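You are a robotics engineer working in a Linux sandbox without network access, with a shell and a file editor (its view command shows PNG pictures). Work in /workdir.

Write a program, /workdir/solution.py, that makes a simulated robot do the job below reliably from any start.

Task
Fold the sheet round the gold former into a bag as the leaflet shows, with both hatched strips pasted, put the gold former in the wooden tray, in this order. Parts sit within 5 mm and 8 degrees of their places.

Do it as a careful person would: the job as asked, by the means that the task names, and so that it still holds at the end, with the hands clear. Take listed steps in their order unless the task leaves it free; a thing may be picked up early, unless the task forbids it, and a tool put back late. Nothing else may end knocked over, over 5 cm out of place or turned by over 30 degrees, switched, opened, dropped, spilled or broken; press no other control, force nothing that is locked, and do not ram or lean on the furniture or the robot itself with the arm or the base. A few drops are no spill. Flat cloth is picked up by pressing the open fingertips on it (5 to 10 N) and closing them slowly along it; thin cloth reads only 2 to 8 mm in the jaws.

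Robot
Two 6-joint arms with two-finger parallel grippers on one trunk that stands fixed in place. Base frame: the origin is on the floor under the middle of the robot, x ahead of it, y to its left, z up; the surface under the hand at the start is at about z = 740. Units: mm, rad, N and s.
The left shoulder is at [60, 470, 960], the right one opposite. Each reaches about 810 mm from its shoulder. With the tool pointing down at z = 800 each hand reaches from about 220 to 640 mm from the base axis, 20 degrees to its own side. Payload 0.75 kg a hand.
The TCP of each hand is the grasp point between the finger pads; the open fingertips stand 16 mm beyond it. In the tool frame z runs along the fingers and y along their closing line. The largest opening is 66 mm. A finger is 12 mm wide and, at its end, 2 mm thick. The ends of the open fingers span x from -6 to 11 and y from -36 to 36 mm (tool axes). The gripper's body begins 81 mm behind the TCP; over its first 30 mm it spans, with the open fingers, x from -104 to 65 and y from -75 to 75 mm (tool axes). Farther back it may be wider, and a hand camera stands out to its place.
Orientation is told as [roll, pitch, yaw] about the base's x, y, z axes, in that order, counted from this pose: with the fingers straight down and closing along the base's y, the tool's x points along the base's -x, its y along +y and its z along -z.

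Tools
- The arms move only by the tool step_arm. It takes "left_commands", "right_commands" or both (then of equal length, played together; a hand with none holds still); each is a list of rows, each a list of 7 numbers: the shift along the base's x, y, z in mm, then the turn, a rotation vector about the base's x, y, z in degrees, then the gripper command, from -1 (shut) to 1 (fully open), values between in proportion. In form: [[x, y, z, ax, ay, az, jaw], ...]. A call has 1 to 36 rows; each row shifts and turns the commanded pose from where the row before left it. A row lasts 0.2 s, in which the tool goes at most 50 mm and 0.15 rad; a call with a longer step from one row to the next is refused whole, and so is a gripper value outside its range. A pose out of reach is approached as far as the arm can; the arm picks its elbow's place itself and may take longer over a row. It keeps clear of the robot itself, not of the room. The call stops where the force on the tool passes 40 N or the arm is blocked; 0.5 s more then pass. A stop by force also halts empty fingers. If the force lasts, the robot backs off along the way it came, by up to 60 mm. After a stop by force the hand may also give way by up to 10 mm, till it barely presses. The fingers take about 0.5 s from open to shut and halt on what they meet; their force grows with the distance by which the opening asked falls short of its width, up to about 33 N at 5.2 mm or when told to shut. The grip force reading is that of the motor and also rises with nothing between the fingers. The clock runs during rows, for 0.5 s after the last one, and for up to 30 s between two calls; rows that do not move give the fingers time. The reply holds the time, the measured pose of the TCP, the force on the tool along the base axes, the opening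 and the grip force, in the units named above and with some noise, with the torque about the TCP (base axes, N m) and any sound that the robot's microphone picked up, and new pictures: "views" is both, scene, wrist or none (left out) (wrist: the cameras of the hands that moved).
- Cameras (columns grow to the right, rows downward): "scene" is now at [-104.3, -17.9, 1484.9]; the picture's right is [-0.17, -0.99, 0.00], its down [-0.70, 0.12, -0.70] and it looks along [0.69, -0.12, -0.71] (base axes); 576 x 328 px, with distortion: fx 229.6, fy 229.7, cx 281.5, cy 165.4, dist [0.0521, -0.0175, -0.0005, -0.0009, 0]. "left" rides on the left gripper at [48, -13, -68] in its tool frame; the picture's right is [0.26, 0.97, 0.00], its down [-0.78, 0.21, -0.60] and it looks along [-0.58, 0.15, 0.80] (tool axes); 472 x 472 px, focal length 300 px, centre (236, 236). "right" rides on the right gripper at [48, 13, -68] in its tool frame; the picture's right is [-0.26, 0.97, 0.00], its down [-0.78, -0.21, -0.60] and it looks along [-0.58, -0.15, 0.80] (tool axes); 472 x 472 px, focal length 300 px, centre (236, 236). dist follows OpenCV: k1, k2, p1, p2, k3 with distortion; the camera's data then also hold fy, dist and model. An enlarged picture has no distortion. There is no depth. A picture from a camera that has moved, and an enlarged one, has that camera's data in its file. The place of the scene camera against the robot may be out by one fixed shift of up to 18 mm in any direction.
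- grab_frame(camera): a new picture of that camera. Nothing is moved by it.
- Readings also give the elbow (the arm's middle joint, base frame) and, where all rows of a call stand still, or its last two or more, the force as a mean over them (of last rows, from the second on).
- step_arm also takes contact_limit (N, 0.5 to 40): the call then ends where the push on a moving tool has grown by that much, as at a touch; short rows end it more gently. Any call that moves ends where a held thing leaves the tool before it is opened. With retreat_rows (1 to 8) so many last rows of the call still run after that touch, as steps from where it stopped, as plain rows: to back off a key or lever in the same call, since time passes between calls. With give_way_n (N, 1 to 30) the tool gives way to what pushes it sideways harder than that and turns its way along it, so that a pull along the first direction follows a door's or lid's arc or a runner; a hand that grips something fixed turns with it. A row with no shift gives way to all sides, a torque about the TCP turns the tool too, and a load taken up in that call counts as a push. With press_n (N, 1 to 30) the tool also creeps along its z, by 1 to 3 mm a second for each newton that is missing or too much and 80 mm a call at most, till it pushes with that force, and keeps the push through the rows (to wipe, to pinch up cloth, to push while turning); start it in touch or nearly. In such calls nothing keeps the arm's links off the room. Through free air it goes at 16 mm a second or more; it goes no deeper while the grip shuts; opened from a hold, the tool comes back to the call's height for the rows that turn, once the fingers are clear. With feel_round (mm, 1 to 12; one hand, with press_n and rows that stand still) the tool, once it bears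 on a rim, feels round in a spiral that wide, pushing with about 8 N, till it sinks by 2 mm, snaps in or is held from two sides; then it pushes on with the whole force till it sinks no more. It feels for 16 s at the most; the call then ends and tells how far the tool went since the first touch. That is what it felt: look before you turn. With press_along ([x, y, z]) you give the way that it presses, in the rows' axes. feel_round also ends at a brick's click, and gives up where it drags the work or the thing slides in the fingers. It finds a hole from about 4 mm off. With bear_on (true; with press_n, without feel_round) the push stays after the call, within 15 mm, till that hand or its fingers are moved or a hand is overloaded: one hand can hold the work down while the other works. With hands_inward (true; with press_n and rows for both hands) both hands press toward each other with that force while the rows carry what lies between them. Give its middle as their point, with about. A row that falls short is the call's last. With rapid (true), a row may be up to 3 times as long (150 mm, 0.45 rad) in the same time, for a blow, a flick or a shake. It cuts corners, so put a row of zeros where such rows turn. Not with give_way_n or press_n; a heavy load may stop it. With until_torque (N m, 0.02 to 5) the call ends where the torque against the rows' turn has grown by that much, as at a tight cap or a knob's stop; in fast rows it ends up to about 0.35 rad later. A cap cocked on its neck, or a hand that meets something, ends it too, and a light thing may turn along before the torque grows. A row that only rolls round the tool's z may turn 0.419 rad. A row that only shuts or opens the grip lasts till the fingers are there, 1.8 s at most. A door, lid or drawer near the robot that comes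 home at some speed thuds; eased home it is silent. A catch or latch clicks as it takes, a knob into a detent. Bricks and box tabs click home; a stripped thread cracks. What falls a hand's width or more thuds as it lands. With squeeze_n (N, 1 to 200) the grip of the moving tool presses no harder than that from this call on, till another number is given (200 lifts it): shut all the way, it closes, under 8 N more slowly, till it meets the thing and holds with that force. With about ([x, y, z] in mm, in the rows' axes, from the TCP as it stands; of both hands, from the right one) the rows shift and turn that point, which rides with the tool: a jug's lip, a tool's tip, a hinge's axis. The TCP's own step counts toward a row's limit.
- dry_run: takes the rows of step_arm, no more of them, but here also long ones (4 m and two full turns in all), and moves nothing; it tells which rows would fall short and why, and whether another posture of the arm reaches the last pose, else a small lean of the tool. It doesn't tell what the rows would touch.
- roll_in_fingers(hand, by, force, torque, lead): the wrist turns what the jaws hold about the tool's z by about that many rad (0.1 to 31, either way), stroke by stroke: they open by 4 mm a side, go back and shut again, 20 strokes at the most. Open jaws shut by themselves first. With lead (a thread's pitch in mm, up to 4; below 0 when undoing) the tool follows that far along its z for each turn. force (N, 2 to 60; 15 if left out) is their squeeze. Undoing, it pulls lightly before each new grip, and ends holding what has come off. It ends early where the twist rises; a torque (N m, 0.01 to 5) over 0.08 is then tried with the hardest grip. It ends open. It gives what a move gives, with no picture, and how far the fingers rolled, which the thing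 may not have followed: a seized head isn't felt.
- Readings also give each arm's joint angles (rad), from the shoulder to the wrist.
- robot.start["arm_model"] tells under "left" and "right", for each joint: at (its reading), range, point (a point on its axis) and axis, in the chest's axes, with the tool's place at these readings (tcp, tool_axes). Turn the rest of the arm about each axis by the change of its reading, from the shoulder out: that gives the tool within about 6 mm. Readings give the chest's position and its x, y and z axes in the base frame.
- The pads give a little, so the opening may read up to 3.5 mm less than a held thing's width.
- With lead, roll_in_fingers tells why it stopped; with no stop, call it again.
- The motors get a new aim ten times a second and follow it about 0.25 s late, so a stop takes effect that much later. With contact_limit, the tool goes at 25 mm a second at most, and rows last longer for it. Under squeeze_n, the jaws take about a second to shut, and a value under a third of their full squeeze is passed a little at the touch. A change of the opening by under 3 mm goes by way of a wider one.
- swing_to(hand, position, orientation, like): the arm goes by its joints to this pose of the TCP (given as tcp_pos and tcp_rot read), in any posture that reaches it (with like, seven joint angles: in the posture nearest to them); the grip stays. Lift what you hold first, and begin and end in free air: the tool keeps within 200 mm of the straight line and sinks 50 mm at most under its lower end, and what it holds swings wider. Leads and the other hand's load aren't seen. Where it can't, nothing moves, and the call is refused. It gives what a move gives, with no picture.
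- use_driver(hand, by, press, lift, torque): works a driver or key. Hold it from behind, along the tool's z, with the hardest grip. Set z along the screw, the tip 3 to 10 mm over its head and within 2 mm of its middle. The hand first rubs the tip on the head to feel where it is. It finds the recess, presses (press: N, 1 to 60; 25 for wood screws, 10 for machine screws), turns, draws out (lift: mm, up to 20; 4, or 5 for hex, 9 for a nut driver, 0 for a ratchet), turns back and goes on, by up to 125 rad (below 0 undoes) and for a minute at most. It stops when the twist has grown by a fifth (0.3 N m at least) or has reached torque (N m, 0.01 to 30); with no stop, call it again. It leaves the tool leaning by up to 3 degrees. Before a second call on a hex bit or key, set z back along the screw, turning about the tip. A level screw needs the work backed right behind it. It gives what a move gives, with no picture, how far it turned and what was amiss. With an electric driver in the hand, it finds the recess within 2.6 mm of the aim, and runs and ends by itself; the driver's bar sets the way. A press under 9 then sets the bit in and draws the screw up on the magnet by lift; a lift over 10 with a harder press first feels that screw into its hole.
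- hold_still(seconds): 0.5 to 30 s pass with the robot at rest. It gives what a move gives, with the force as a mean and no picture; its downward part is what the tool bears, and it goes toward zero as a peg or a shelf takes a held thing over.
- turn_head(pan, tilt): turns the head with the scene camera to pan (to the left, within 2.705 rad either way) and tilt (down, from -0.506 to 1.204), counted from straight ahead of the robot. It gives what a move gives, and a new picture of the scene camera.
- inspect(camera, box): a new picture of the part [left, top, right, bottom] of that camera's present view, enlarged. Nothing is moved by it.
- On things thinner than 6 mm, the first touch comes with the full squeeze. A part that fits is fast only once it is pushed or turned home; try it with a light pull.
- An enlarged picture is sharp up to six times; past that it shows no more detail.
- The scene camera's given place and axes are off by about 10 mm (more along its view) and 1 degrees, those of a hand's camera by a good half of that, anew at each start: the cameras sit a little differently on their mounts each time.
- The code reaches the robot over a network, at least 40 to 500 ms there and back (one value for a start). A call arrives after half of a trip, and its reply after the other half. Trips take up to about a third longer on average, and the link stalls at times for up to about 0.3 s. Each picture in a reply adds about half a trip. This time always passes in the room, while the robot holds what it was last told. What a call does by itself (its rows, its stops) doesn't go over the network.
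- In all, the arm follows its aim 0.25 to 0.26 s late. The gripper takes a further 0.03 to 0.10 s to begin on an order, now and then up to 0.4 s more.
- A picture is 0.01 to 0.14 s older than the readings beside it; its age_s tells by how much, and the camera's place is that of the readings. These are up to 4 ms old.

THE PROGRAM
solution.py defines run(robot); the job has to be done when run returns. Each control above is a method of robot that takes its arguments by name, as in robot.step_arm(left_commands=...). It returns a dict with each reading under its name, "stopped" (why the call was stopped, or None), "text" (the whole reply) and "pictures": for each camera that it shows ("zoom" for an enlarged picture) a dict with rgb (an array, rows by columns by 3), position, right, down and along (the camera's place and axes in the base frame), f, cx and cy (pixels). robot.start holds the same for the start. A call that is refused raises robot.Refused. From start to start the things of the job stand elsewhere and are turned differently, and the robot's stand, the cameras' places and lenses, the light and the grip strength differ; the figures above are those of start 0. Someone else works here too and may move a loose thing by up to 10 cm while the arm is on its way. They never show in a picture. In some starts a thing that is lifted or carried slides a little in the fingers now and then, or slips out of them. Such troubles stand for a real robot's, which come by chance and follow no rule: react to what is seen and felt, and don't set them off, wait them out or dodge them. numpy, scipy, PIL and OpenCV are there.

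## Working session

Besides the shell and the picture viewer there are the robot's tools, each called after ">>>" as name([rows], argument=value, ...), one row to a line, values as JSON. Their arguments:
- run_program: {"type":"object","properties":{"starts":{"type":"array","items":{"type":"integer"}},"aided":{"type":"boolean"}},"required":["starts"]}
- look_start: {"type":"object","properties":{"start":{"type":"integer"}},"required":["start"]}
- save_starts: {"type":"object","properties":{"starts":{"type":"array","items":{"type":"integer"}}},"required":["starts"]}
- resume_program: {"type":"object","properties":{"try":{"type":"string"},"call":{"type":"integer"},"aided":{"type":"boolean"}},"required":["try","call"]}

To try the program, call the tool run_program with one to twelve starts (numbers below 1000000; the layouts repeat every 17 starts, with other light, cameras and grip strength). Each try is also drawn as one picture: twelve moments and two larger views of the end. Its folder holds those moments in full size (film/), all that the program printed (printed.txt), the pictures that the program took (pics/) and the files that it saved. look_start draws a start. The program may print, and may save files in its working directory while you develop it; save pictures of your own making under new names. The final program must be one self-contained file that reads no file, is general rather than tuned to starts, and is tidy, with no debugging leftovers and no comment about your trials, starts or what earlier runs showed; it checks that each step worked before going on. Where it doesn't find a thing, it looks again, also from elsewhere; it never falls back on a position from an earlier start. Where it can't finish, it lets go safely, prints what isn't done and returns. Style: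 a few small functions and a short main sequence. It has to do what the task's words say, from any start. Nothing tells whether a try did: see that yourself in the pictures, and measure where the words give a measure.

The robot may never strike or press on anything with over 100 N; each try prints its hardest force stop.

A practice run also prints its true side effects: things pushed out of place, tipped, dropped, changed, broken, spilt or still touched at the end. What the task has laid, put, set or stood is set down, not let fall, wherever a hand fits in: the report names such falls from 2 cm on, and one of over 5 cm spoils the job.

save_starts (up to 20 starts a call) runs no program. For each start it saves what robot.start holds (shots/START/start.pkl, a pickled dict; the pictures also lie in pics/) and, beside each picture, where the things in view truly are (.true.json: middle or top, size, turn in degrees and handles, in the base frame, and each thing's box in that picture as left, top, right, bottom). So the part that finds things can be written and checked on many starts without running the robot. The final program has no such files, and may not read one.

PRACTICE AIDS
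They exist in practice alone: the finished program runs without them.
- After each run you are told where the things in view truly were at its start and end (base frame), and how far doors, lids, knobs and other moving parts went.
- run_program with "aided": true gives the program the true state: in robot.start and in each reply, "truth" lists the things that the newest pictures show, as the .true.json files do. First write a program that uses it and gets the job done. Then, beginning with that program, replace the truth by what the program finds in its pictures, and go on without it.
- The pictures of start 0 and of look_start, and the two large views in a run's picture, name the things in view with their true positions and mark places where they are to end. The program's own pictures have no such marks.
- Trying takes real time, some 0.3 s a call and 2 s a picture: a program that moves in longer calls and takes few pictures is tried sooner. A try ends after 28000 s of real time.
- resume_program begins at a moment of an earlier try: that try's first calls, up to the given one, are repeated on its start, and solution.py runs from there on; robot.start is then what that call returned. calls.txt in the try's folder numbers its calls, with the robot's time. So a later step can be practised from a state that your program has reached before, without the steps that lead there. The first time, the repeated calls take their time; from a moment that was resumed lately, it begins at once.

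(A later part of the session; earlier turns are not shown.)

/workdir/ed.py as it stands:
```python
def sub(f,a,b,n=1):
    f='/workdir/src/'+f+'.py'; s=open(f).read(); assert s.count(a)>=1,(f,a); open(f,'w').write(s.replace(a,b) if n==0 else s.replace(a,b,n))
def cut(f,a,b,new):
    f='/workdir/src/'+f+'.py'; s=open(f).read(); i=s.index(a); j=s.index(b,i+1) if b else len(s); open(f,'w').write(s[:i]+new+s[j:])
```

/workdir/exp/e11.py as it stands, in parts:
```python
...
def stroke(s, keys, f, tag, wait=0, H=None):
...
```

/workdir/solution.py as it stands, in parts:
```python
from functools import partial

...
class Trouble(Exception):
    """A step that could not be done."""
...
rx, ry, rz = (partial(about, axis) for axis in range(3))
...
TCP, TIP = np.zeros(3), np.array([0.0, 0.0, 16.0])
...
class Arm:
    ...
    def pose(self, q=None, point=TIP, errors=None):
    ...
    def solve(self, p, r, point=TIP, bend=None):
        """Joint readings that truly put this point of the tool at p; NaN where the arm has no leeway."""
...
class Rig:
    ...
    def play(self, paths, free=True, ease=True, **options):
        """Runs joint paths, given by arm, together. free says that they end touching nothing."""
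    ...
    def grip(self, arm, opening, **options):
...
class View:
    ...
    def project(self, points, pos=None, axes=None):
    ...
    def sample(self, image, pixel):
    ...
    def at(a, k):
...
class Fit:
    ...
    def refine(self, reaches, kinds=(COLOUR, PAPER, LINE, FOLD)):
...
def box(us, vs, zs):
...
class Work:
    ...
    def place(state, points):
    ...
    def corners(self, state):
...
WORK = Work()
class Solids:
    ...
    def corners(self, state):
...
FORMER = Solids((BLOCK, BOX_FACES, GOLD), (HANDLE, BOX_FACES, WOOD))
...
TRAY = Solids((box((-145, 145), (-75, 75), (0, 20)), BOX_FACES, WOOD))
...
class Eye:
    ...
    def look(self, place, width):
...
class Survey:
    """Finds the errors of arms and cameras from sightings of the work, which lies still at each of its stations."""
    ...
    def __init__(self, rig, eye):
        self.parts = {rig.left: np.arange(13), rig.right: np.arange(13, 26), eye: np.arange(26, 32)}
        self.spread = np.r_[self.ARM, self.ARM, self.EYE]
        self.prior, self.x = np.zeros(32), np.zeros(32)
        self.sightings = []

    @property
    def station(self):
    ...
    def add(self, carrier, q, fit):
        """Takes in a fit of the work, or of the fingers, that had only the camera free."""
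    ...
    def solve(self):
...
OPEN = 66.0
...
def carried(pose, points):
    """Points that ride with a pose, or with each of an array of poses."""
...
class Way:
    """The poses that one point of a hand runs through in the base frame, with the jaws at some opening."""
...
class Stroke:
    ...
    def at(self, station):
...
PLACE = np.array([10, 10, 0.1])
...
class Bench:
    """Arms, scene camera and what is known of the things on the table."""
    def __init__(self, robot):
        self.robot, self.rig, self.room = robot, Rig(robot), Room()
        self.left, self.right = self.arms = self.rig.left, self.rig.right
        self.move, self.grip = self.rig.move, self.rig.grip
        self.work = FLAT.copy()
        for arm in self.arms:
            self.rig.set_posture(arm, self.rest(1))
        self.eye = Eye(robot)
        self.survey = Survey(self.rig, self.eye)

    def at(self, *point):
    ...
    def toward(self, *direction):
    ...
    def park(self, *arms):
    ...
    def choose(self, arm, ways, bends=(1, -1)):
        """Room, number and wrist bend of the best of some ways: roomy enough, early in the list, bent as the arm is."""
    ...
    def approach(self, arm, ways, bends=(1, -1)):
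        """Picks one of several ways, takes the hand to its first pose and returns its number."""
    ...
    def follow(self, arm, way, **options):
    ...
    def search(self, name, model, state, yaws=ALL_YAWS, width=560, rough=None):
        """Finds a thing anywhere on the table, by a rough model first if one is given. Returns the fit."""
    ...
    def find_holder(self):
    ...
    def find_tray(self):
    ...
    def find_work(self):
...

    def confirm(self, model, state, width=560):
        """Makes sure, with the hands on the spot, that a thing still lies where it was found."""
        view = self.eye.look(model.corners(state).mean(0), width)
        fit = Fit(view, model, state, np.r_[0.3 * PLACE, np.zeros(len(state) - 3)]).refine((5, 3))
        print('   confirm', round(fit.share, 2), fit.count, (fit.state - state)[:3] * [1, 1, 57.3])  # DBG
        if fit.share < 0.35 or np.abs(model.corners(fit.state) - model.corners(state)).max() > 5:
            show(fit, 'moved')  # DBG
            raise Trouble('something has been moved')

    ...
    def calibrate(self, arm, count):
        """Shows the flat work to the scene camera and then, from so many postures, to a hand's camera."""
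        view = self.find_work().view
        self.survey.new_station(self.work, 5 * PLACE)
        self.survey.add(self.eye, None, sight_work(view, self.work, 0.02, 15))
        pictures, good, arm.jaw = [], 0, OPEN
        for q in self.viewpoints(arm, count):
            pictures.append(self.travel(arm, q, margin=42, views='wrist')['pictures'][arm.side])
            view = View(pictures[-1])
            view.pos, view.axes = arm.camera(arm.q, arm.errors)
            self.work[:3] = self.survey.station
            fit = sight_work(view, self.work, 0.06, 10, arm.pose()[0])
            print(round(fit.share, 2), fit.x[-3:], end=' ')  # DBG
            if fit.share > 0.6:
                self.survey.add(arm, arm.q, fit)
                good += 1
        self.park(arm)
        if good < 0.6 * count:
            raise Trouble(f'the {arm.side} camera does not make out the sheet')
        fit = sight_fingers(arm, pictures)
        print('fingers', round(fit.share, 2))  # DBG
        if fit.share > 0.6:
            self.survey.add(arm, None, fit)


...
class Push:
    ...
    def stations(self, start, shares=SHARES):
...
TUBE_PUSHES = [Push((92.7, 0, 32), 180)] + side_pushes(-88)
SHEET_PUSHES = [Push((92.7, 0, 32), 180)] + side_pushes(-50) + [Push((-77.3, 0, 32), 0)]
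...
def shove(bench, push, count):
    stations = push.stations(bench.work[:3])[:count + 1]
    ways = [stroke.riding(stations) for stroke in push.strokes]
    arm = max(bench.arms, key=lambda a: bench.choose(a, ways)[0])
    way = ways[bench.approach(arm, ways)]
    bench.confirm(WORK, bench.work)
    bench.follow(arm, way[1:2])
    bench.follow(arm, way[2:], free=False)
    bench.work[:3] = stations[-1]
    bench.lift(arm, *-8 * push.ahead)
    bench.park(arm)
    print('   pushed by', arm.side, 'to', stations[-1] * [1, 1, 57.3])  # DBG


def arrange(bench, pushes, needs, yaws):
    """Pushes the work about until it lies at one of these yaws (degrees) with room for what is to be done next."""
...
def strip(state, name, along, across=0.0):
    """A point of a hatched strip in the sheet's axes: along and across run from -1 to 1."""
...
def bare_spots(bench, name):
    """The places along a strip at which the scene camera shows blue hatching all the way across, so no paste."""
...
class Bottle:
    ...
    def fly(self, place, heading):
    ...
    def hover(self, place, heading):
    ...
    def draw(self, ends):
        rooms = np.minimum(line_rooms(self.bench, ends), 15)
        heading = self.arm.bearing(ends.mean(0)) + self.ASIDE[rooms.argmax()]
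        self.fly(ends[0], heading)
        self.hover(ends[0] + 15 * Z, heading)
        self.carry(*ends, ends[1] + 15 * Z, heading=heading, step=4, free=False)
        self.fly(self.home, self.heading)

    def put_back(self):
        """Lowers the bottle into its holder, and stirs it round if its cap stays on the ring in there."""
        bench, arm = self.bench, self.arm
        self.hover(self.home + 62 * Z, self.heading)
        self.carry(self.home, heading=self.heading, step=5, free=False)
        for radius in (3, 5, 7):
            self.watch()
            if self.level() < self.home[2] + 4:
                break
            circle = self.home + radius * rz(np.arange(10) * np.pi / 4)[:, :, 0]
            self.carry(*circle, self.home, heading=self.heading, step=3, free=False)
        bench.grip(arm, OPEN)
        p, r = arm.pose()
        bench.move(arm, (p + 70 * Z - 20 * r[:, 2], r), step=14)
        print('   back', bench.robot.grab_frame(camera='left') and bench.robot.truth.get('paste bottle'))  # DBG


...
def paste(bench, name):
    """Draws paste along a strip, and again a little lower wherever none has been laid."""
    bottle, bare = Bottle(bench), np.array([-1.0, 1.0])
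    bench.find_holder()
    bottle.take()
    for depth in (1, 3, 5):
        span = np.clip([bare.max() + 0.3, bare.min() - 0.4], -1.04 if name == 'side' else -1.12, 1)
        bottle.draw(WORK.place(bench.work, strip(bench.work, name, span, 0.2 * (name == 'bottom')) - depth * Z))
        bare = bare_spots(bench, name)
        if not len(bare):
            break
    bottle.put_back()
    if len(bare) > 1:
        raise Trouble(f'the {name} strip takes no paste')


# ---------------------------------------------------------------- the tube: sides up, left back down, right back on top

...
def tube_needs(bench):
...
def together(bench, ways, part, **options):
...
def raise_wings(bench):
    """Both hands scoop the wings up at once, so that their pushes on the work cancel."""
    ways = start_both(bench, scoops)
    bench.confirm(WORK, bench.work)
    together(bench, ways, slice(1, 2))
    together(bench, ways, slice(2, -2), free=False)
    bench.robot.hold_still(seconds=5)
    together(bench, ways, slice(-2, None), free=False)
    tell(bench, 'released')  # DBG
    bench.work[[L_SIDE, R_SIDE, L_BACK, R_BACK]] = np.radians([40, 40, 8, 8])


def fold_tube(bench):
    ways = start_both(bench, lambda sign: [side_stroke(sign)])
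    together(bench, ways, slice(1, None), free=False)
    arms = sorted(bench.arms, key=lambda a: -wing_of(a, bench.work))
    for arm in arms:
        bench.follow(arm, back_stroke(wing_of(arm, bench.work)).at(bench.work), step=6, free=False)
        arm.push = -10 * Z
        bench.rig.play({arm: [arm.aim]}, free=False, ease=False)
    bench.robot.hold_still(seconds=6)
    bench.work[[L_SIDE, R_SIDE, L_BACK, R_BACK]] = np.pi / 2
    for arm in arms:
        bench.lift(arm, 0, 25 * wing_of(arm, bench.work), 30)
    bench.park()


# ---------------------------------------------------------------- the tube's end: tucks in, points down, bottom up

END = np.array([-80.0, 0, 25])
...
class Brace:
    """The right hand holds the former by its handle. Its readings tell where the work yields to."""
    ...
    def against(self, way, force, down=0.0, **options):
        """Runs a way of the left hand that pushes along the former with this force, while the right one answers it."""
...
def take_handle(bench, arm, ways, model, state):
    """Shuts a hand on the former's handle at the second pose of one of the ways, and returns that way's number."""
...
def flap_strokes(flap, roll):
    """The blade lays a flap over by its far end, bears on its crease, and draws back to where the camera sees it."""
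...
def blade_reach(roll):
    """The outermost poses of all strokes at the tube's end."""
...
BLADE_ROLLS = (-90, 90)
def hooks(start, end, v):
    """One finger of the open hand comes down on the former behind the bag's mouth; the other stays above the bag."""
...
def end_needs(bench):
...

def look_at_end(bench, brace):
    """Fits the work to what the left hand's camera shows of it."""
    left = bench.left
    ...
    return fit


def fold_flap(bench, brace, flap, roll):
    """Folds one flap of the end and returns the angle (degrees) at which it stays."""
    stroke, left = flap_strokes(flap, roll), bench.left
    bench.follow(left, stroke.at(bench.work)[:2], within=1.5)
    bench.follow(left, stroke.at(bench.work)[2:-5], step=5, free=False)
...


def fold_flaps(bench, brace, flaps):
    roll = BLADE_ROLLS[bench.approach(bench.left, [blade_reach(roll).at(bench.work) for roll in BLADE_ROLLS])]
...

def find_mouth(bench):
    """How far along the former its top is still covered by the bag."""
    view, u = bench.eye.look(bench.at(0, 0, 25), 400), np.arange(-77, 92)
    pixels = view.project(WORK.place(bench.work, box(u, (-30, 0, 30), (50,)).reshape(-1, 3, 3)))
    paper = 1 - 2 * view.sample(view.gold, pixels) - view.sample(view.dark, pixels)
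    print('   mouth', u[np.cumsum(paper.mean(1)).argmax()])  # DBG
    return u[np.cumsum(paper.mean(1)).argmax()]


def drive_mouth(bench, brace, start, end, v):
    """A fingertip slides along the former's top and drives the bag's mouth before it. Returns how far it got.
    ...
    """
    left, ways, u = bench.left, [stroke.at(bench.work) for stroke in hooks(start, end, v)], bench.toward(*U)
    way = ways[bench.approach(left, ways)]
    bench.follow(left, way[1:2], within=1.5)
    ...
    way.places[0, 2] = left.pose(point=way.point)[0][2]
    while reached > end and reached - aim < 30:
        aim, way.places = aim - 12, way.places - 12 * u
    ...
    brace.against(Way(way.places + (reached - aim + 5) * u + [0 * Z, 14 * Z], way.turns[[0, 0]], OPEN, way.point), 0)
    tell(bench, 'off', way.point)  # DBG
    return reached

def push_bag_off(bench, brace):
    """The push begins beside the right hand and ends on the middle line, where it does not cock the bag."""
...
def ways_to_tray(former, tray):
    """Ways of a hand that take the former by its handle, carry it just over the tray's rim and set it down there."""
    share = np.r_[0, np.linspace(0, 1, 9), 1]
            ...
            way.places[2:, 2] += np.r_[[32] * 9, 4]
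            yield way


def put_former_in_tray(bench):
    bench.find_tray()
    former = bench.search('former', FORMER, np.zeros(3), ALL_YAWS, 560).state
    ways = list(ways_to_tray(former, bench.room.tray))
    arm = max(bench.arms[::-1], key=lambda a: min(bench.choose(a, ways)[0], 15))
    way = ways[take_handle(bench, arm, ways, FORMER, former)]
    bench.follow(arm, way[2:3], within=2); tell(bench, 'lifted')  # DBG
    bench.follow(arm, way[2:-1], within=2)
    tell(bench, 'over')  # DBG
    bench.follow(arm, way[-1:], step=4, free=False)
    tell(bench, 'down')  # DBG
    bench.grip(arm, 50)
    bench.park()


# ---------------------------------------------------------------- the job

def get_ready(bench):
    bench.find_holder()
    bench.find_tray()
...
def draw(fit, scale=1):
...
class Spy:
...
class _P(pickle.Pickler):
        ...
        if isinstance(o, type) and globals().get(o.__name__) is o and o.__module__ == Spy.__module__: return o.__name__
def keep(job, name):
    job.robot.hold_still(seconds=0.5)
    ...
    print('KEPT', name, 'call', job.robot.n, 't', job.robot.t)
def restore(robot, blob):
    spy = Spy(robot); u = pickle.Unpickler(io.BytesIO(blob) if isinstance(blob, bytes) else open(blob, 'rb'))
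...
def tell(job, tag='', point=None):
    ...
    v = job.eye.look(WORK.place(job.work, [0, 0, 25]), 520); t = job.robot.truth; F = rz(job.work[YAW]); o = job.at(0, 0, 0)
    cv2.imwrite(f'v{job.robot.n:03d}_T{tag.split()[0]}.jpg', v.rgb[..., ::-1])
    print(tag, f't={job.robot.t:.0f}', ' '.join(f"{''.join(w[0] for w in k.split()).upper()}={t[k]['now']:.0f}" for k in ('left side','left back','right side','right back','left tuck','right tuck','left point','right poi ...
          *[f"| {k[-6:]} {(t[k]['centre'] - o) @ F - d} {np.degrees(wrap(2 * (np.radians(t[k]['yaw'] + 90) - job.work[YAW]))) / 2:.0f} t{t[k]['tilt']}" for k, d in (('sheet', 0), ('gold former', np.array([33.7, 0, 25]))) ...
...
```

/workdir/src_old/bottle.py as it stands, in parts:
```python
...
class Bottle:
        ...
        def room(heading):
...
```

```bash
cd /workdir && cat > src/main.py <<'EOF'


# ---------------------------------------------------------------- the job

def look_round(bench):
    bench.survey = Survey(bench.rig, bench.eye)
    bench.find_holder()
    bench.find_tray()


def gauge(bench):
    bench.calibrate(bench.left, 9)
    bench.calibrate(bench.right, 7)
    bench.room.back = max(bench.room.back, WORK.corners(bench.work)[:, 0].max())


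def lay_out_sheet(bench):
    bench.find_holder()
    bench.find_tray()
    bench.find_work()
    arrange(bench, SHEET_PUSHES, tube_needs(bench), np.r_[-30:31:10, 150:211:10])


def hold_tube(bench):
    bench.find_tray()
    bench.find_work()
    arrange(bench, TUBE_PUSHES, end_needs(bench), np.r_[-120:-49:10])
    bench.brace = Brace(bench)


def let_go(bench):
    """Ends all pushes, opens a hand that holds something, and takes both hands up and away."""
    for arm in bench.arms:
        for _ in range(2):
            with suppress(Trouble, bench.robot.Refused):
                arm.push = np.zeros(3)
                bench.rig.play({arm: [arm.q]}, free=False)
                if arm.width > arm.jaw + 10:
                    bench.grip(arm, min(arm.width + 24, OPEN))
                bench.park(arm)
                break


def carry_out(bench, prepare, steps):
    """Does some steps in their order, preparing anew after any trouble. Returns the names of those left undone."""
    left = list(steps)
    for _ in range(4):
        try:
            prepare(bench)
            tell(bench, '== ' + prepare.__name__); keep(bench, prepare.__name__)  # DBG
            while left:
                steps[left[0]](bench)
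                tell(bench, '== ' + left[0]); keep(bench, left[0])  # DBG
                del left[0]
            break
        except (Trouble, bench.robot.Refused) as trouble:
            print(f'Trouble while {left[0]}: {trouble}')
            print(traceback.format_exc()[-700:]); tell(bench, 'TROUBLE')  # DBG
        finally:
            let_go(bench)
    return left


STAGES = ((look_round, {'gauging arms and cameras': gauge}),
          (lay_out_sheet, {'pasting the side strip': partial(paste, name='side'),
                           'raising the sides': raise_wings,
                           'closing the back seam': fold_tube}),
          (hold_tube, {'folding tucks and points': partial(fold_flaps, flaps=(L_TUCK, R_TUCK, L_POINT, R_POINT)),
                       'pasting the bottom strip': partial(paste, name='bottom'),
                       'closing the bottom': close_bottom,
                       'taking the bag off the former': push_bag_off}),
          (Bench.find_tray, {'putting the former in the tray': put_former_in_tray}))


def run(robot):
    bench = Bench(robot)
    for k, (prepare, steps) in enumerate(STAGES):
        undone = carry_out(bench, prepare, steps)
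        if undone:
            print('Not done:', ', '.join(undone + [name for _, later in STAGES[k + 1:] for name in later]))
            return
    print('The bag is folded and pasted, and the former lies in the tray.')
EOF
cat > dev.sh <<'EOF'
#!/bin/bash
# dev.sh [stop: part of a step name] [NNN_startK/kNNN]   builds a development solution.py; debug output goes to log.txt
cd /workdir; cat src/{base,arm,vision,survey,room,bench,push,bottle,tube,end,main,dbg}.py > solution.py
cat >> solution.py <<X
STOP, PKL = '$1', '$2'
X
EOF
cat > e.py <<'EOF'
from ed import *
sub('base','from functools','from contextlib import suppress\nfrom functools')
cut('dbg','def keep(','def restore','''class Stop(BaseException): pass
def keep(job, name):
    job.robot.hold_still(seconds=0.5); job.done = getattr(job, 'done', []) + [name]
    with open(f'k{job.robot.n:03d}.pkl', 'wb') as f: _P(f).dump((job.robot.n, job))
    if STOP and STOP in name: raise Stop
import builtins
def print(*a, **k):
    if not Spy.me or not Spy.me.start or str(a[0]).startswith(('Trouble', 'Not done', 'The bag', 'STOPPED', 'SOUND')): builtins.print(*[str(x)[:160] if Spy.me and Spy.me.start else x for x in a], **k)
    if Spy.me and Spy.me.start:
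        with open('log.txt', 'a') as f: builtins.print(*a, **k, file=f)
def run(robot):
    b = restore(robot, '/workdir/runs/' + PKL + '.pkl') if PKL else Bench(Spy(robot)); done = list(getattr(b, 'done', []))
    try:
        for prepare, steps in STAGES:
            def once(b):
                if prepare.__name__ in done: done.remove(prepare.__name__)
                else: prepare(b)
            once.__name__ = prepare.__name__; steps = {k: v for k, v in steps.items() if k not in done}
            if not steps:
                if b.done[-1] in dict(STAGES)[prepare]: let_go(b)
            elif carry_out(b, once, steps): return print('Not done')
        print('The bag is done')
    except Stop: pass
    except Exception: builtins.print(traceback.format_exc()[-900:]); tell(b, 'CRASH')
''')
sub('dbg',"f'v{job.robot.n:03d}_T{tag.split()[0]}.jpg'","f'v{job.robot.n:03d}_T{tag.replace(\"== \", \"\").split()[0]}.jpg'")
sub('dbg',"""' '.join(f"{''.join(w[0] for w in k.split()).upper()}={t[k]['now']:.0f}" for k in ('left side','left back','right side','right back','left tuck','right tuck','left point','right point','bottom') if k in t)""","""' '.join(f"{abs(t[k]['now']):.0f}" if k in t else '?' for k in ('left side','left back','right side','right back','left tuck','right tuck','left point','right point','bottom'))""")
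sub('survey',"        self.sightings = []\n","        self.sightings = []\n        self.solve()\n")
sub('bench',"        self.survey = Survey(self.rig, self.eye)\n","        self.survey = self.brace = None\n")
sub('bench',"""        if fit.share > 0.6:
            self.survey.add(arm, None, fit)
""","""        if fit.share > 0.6:
            self.survey.add(arm, None, fit)
        self.work[:3] = self.survey.station
        self.confirm(WORK, self.work)
""")
sub('bench',"def confirm(self, model, state, width=560):","def confirm(self, model, state, within=5):")
sub('bench',"model.corners(state).mean(0), width)","model.corners(state).mean(0), 560)")
sub('bench',"np.r_[0.3 * PLACE, np.zeros(len(state) - 3)]).refine((5, 3))","np.r_[0.06 * within * PLACE, np.zeros(len(state) - 3)]).refine((within, 3))")
sub('bench',".max() > 5:",".max() > within:")
sub('bench',"'something has been moved'","'a thing is not where it was expected'")
# bottle
sub('bottle',"""        self.hover(ends[0] + 15 * Z, heading)
""","""        self.bench.confirm(WORK, self.bench.work)
        self.hover(ends[0] + 15 * Z, heading)
""")
cut('bottle',"    for depth in (1, 3, 5):",None,'''    try:
        for depth in (1, 3, 5):
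            span = np.clip([bare.max() + 0.3, bare.min() - 0.4], -1.04 if name == 'side' else -1.12, 1)
            bottle.draw(WORK.place(bench.work, strip(bench.work, name, span, 0.2 * (name == 'bottom')) - depth * Z))
            bare = bare_spots(bench, name)
            if not len(bare):
                break
    finally:
        bottle.put_back()
    if len(bare) > 1:
        raise Trouble(f'the {name} strip takes no paste')
''')
sub('bottle',"""        self.hover(self.home + 62 * Z, self.heading)
""","""        if np.linalg.norm((arm.pose(point=self.nozzle)[0] - self.home)[:2]) > 15:
            self.fly(self.home, self.heading)
        self.hover(self.home + 62 * Z, self.heading)
""")
# tube
sub('tube',"np.radians([40, 40, 8, 8])","np.radians([48, 48, 8, 8])")
sub('tube',"""    together(bench, ways, slice(1, None), free=False)
""","""    bench.confirm(WORK, bench.work)
    together(bench, ways, slice(1, None), free=False)
""")
sub('tube',"    for arm in arms:\n        bench.follow","    for arm, force in zip(arms, (4, 7)):\n        bench.follow")
sub('tube',"-10 * Z","-force * Z")
cut('end','def find_mouth','def drive_mouth','')
sub('tube','def fold_tube','''def find_mouth(bench):
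    """How far along the former its top is covered by paper."""
    view, u = bench.eye.look(bench.at(0, 0, 25), 400), np.arange(-77, 92)
    pixels = view.project(WORK.place(bench.work, box(u, (-30, 0, 30), (50,)).reshape(-1, 3, 3)))
    paper = 1 - 2 * view.sample(view.gold, pixels) - view.sample(view.dark, pixels)
    print('   mouth', u[np.cumsum(paper.mean(1)).argmax()])  # DBG
    return u[np.cumsum(paper.mean(1)).argmax()]


def fold_tube''')
sub('tube',"    bench.park()\n","""    bench.park()
    if find_mouth(bench) < 40:
        bench.work[[L_SIDE, R_SIDE, L_BACK, R_BACK]] = np.radians(48)
        raise Trouble('the seam has sprung open')
""")
# end
sub('end',"def look_at_end(bench, brace):","def look_at_end(bench):"); sub('end',"look_at_end(bench, brace)","look_at_end(bench)")
sub('end',"def fold_flap(bench, brace, flap, roll):","def fold_flap(bench, flap, roll):")
sub('end',"stroke, left = flap_strokes(flap, roll), bench.left","stroke, left, brace = flap_strokes(flap, roll), bench.left, bench.brace")
cut('end','def fold_flaps','def drive_mouth','''def fold_flaps(bench, flaps, enough=63):
    """Folds flaps in their order, each once more if it springs back. Returns whether the last one stays."""
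    roll = BLADE_ROLLS[bench.approach(bench.left, [blade_reach(roll).at(bench.work) for roll in BLADE_ROLLS])]
    for flap in flaps:
        stays = any(fold_flap(bench, flap, roll) > enough for _ in range(2))
    bench.park(bench.left)
    return stays


def close_bottom(bench):
    if not fold_flaps(bench, (BOTTOM,), enough=80):
        raise Trouble('the bottom flap springs open')


''')
sub('end',"def drive_mouth(bench, brace,","def drive_mouth(bench,"); sub('end',"drive_mouth(bench, brace,","drive_mouth(bench,",0)
sub('end',"def push_bag_off(bench, brace)","def push_bag_off(bench)")
sub('end',"    left, ways, u = bench.left, [stroke.at(bench.work) for stroke in hooks(start, end, v)], bench.toward(*U)\n","    left, brace, u = bench.left, bench.brace, bench.toward(*U)\n    ways = [stroke.at(bench.work) for stroke in hooks(start, end, v)]\n")
cut('end',"    while reached > end","    tell(bench, 'off'",'''    with suppress(Trouble):
        while reached > end and reached - aim < 24:
            step = 12 if reached > -62 else 6
            aim, way.places = aim - step, way.places - step * u
            brace.against(way, -force, down=np.interp(aim, (-50, 0), (4 + 0.4 * force, 4)), step=4)
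            force = np.clip(-brace.arm.force @ u, 3, 16)
            reached = (left.pose(point=way.point)[0] - bench.at(0, 0, 0)) @ u
            F = rz(bench.work[YAW]); print('   ', round(aim), (left.pose(point=way.point)[0] - bench.at(0, 0, 0)) @ F, carried(brace.arm.pose(point=TCP), brace.marks)[:, 2] - 765, left.force @ F, brace.arm.force @ F)  # DBG
    back = left.pose(point=way.point)[0] + 8 * u
    brace.against(Way(back + [0 * Z, 20 * Z], way.turns[[0, 0]], OPEN, way.point), 0)
''')
cut('end',"def put_former_in_tray",None,'''def put_former_in_tray(bench):
    former = bench.search('former', FORMER, bench.work[:3]).state
    goals, ways = zip(*ways_to_tray(former, bench.room.tray))
    arm = max(bench.arms[::-1], key=lambda a: min(bench.choose(a, ways)[0], 12))
    k = take_handle(bench, arm, ways, FORMER, former)
    way = ways[k]
    bench.follow(arm, way[2:3], within=2)
    bench.follow(arm, way[2:-1], step=11, within=2)
    tell(bench, 'over')  # DBG
    try:
        bench.confirm(TRAY, bench.room.tray, within=12)
    except Trouble:
        bench.follow(arm, way[-2:0:-1], free=False)
        raise
    bench.follow(arm, way[-1:], step=4, free=False)
    bench.grip(arm, 50)
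    bench.park()
    bench.confirm(FORMER, goals[k], within=18)
''')
sub('end',"            yield way\n","            yield stations[-1], way\n")
sub('end','"""Ways of a hand that take the former by its handle, carry it just over the tray\'s rim and set it down there."""','"""Places for the former in the tray, each with a way that takes it by the handle and carries it over the rim."""')
EOF
python e.py; ./dev.sh; python -c "import solution"
```

```text
(no output)
```

>>> run_program(starts=[4,13], aided=true)

```text
start 4: the program ran to its end; ended at 846 s after 315 calls; force stops 0; side effects: none; picture: runs/058_start4/film.png
truly, at the start (base frame, mm): white scored sheet middle [348.0, 166.0, 740.0], turned -94.0 degrees; gold former middle [381.0, 163.0, 765.0], turned -94.0 degrees; tray top [399.0, -83.0, 745.0], turned -95.0 degrees; paste bottle middle [430.0, 430.0, 821.0], turned -90.0 degrees; white scored sheet right back flap middle [340.0, 36.0, 760.0], turned to 6.4 degrees (shut 90.0, open 0.0); white scored sheet right point flap middle [243.0, 45.0, 759.0], turned to -0.0 degrees (shut 90.0, open 0.0); white scored sheet left back flap middle [357.0, 293.0, 760.0], turned to 6.4 degrees (shut 90.0, open 0.0); white scored sheet right tuck flap middle [251.0, 97.0, 746.0], turned to -0.0 degrees (shut 90.0, open 0.0); white scored sheet right side flap middle [344.0, 90.0, 746.0], turned to 11.4 degrees (shut 90.0, open 0.0); wooden tray middle [399.0, -83.0, 750.0], turned -95.0 degrees; white scored sheet left point flap middle [261.0, 298.0, 759.0], turned to -0.0 degrees (shut 90.0, open 0.0); white scored sheet left side flap middle [354.0, 240.0, 745.0], turned to 11.4 degrees (shut 90.0, open 0.0); white scored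 sheet left tuck flap middle [261.0, 246.0, 745.0], turned to -0.0 degrees (shut 90.0, open 0.0); white scored sheet bottom flap middle [245.0, 173.0, 748.0], turned to 19.9 degrees (shut 90.0, open 0.0); leaflet middle [764.0, 250.0, 873.0], turned -101.0 degrees
truly, at the end (base frame, mm): white scored sheet middle [378.0, 293.0, 740.0], turned 177.0 degrees; gold former middle [389.0, -120.0, 769.0], turned 90.0 degrees; paste bottle middle [429.0, 429.0, 821.0], turned -128.0 degrees; white scored sheet left point flap middle [403.0, 372.0, 774.0], turned to 89.5 degrees (shut 90.0, open 0.0); white scored sheet right point flap middle [361.0, 374.0, 776.0], turned to 90.0 degrees (shut 90.0, open 0.0); white scored sheet left tuck flap middle [418.0, 370.0, 765.0], turned to 89.0 degrees (shut 90.0, open 0.0); white scored sheet bottom flap middle [382.0, 374.0, 763.0], turned to 90.5 degrees (shut 90.0, open 0.0); white scored sheet right tuck flap middle [346.0, 373.0, 766.0], turned to 89.2 degrees (shut 90.0, open 0.0); white scored sheet right back flap middle [359.0, 293.0, 791.0], turned to 90.6 degrees (shut 90.0, open 0.0); white scored sheet left back flap middle [397.0, 291.0, 790.0], turned to 89.4 degrees (shut 90.0, open 0.0); white scored sheet left side flap middle [428.0, 289.0, 766.0], turned to 91.4 degrees (shut 90.0, open 0.0); white scored sheet right side flap middle [329.0, 294.0, 766.0], turned to 90.3 degrees (shut 90.0, open 0.0)
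truly, parts that move: white scored sheet right back flap turns from 90 (shut) to 0 (open) degrees: 6.4 at the start, 5.6 to 90.9 on the way, 90.6 at the end; white scored sheet right point flap turns from 90 (shut) to 0 (open) degrees: -0 at the start, -0 to 90.6 on the way, 90 at the end; white scored sheet left back flap turns from 90 (shut) to 0 (open) degrees: 6.4 at the start, 6.4 to 89.4 on the way, 89.4 at the end; white scored sheet right tuck flap turns from 90 (shut) to 0 (open) degrees: -0 at the start, -0 to 89.9 on the way, 89.2 at the end; white scored sheet right side flap turns from 90 (shut) to 0 (open) degrees: 11.4 at the start, 10.5 to 90.3 on the way, 90.3 at the end; white scored sheet left point flap turns from 90 (shut) to 0 (open) degrees: -0 at the start, -0 to 90.6 on the way, 89.5 at the end; white scored sheet left side flap turns from 90 (shut) to 0 (open) degrees: 11.4 at the start, 11.4 to 91.7 on the way, 91.4 at the end; white scored sheet left tuck flap turns from 90 (shut) to 0 (open) degrees: -0 at the start, -0 to 89.9 on the way, 89 at the end
The bag is done

start 13: the program ran to its end; ended at 778 s after 322 calls; force stops 0; side effects: none; picture: runs/058_start13/film.png
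truly, at the start (base frame, mm): white scored sheet middle [439.0, 254.0, 740.0], turned 119.0 degrees; gold former middle [409.0, 238.0, 765.0], turned 119.0 degrees; tray top [399.0, -35.0, 745.0], turned -98.0 degrees; wooden tray middle [399.0, -35.0, 750.0], turned -98.0 degrees; paste bottle middle [380.0, 530.0, 821.0], turned -90.0 degrees; white scored sheet left back flap middle [499.0, 142.0, 760.0], turned to 6.4 degrees (shut 90.0, open 0.0); white scored sheet right back flap middle [375.0, 367.0, 760.0], turned to 6.4 degrees (shut 90.0, open 0.0); white scored sheet right point flap middle [461.0, 412.0, 759.0], turned to -0.0 degrees (shut 90.0, open 0.0); white scored sheet left side flap middle [473.0, 188.0, 745.0], turned to 11.4 degrees (shut 90.0, open 0.0); white scored sheet right side flap middle [401.0, 320.0, 746.0], turned to 11.4 degrees (shut 90.0, open 0.0); white scored sheet right tuck flap middle [483.0, 365.0, 746.0], turned to -0.0 degrees (shut 90.0, open 0.0); white scored sheet bottom flap middle [528.0, 304.0, 748.0], turned to 19.9 degrees (shut 90.0, open 0.0); white scored sheet left point flap middle [583.0, 190.0, 759.0], turned to -0.0 degrees (shut 90.0, open 0.0); white scored sheet left tuck flap middle [555.0, 234.0, 745.0], turned to -0.0 degrees (shut 90.0, open 0.0); leaflet middle [728.0, 348.0, 873.0], turned -88.0 degrees; finished printed bag middle [760.0, -80.0, 820.0], turned -98.0 degrees
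truly, at the end (base frame, mm): white scored sheet middle [346.0, 387.0, 740.0], turned 179.0 degrees; gold former middle [400.0, -37.0, 769.0], turned 82.0 degrees; paste bottle middle [379.0, 531.0, 821.0], turned -91.0 degrees; white scored sheet left back flap middle [365.0, 386.0, 790.0], turned to 89.7 degrees (shut 90.0, open 0.0); white scored sheet right back flap middle [327.0, 387.0, 791.0], turned to 90.3 degrees (shut 90.0, open 0.0); white scored sheet left point flap middle [369.0, 467.0, 774.0], turned to 88.8 degrees (shut 90.0, open 0.0); white scored sheet right point flap middle [327.0, 468.0, 776.0], turned to 88.8 degrees (shut 90.0, open 0.0); white scored sheet left tuck flap middle [384.0, 466.0, 765.0], turned to 88.7 degrees (shut 90.0, open 0.0); white scored sheet bottom flap middle [348.0, 469.0, 763.0], turned to 88.9 degrees (shut 90.0, open 0.0); white scored sheet right tuck flap middle [312.0, 467.0, 766.0], turned to 88.7 degrees (shut 90.0, open 0.0); white scored sheet left side flap middle [396.0, 385.0, 766.0], turned to 91.1 degrees (shut 90.0, open 0.0); white scored sheet right side flap middle [297.0, 387.0, 766.0], turned to 90.6 degrees (shut 90.0, open 0.0); leaflet middle [728.0, 348.0, 873.0], turned -88.0 degrees
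truly, parts that move: white scored sheet left back flap turns from 90 (shut) to 0 (open) degrees: 6.4 at the start, 6.4 to 89.7 on the way, 89.7 at the end; white scored sheet right back flap turns from 90 (shut) to 0 (open) degrees: 6.4 at the start, 5.1 to 90.6 on the way, 90.3 at the end; white scored sheet right point flap turns from 90 (shut) to 0 (open) degrees: -0 at the start, -0 to 90.6 on the way, 88.8 at the end; white scored sheet left side flap turns from 90 (shut) to 0 (open) degrees: 11.4 at the start, 11.4 to 91.4 on the way, 91.1 at the end; white scored sheet right side flap turns from 90 (shut) to 0 (open) degrees: 11.4 at the start, 9.2 to 90.6 on the way, 90.6 at the end; white scored sheet right tuck flap turns from 90 (shut) to 0 (open) degrees: -0 at the start, -0 to 89.9 on the way, 88.7 at the end; white scored sheet bottom flap turns from 90 (shut) to 0 (open) degrees: 19.9 at the start, 16.2 to 88.9 on the way, 88.9 at the end; white scored sheet left point flap turns from 90 (shut) to 0 (open) degrees: -0 at the start, -0 to 90.6 on the way, 88.8 at the end
The bag is done
```

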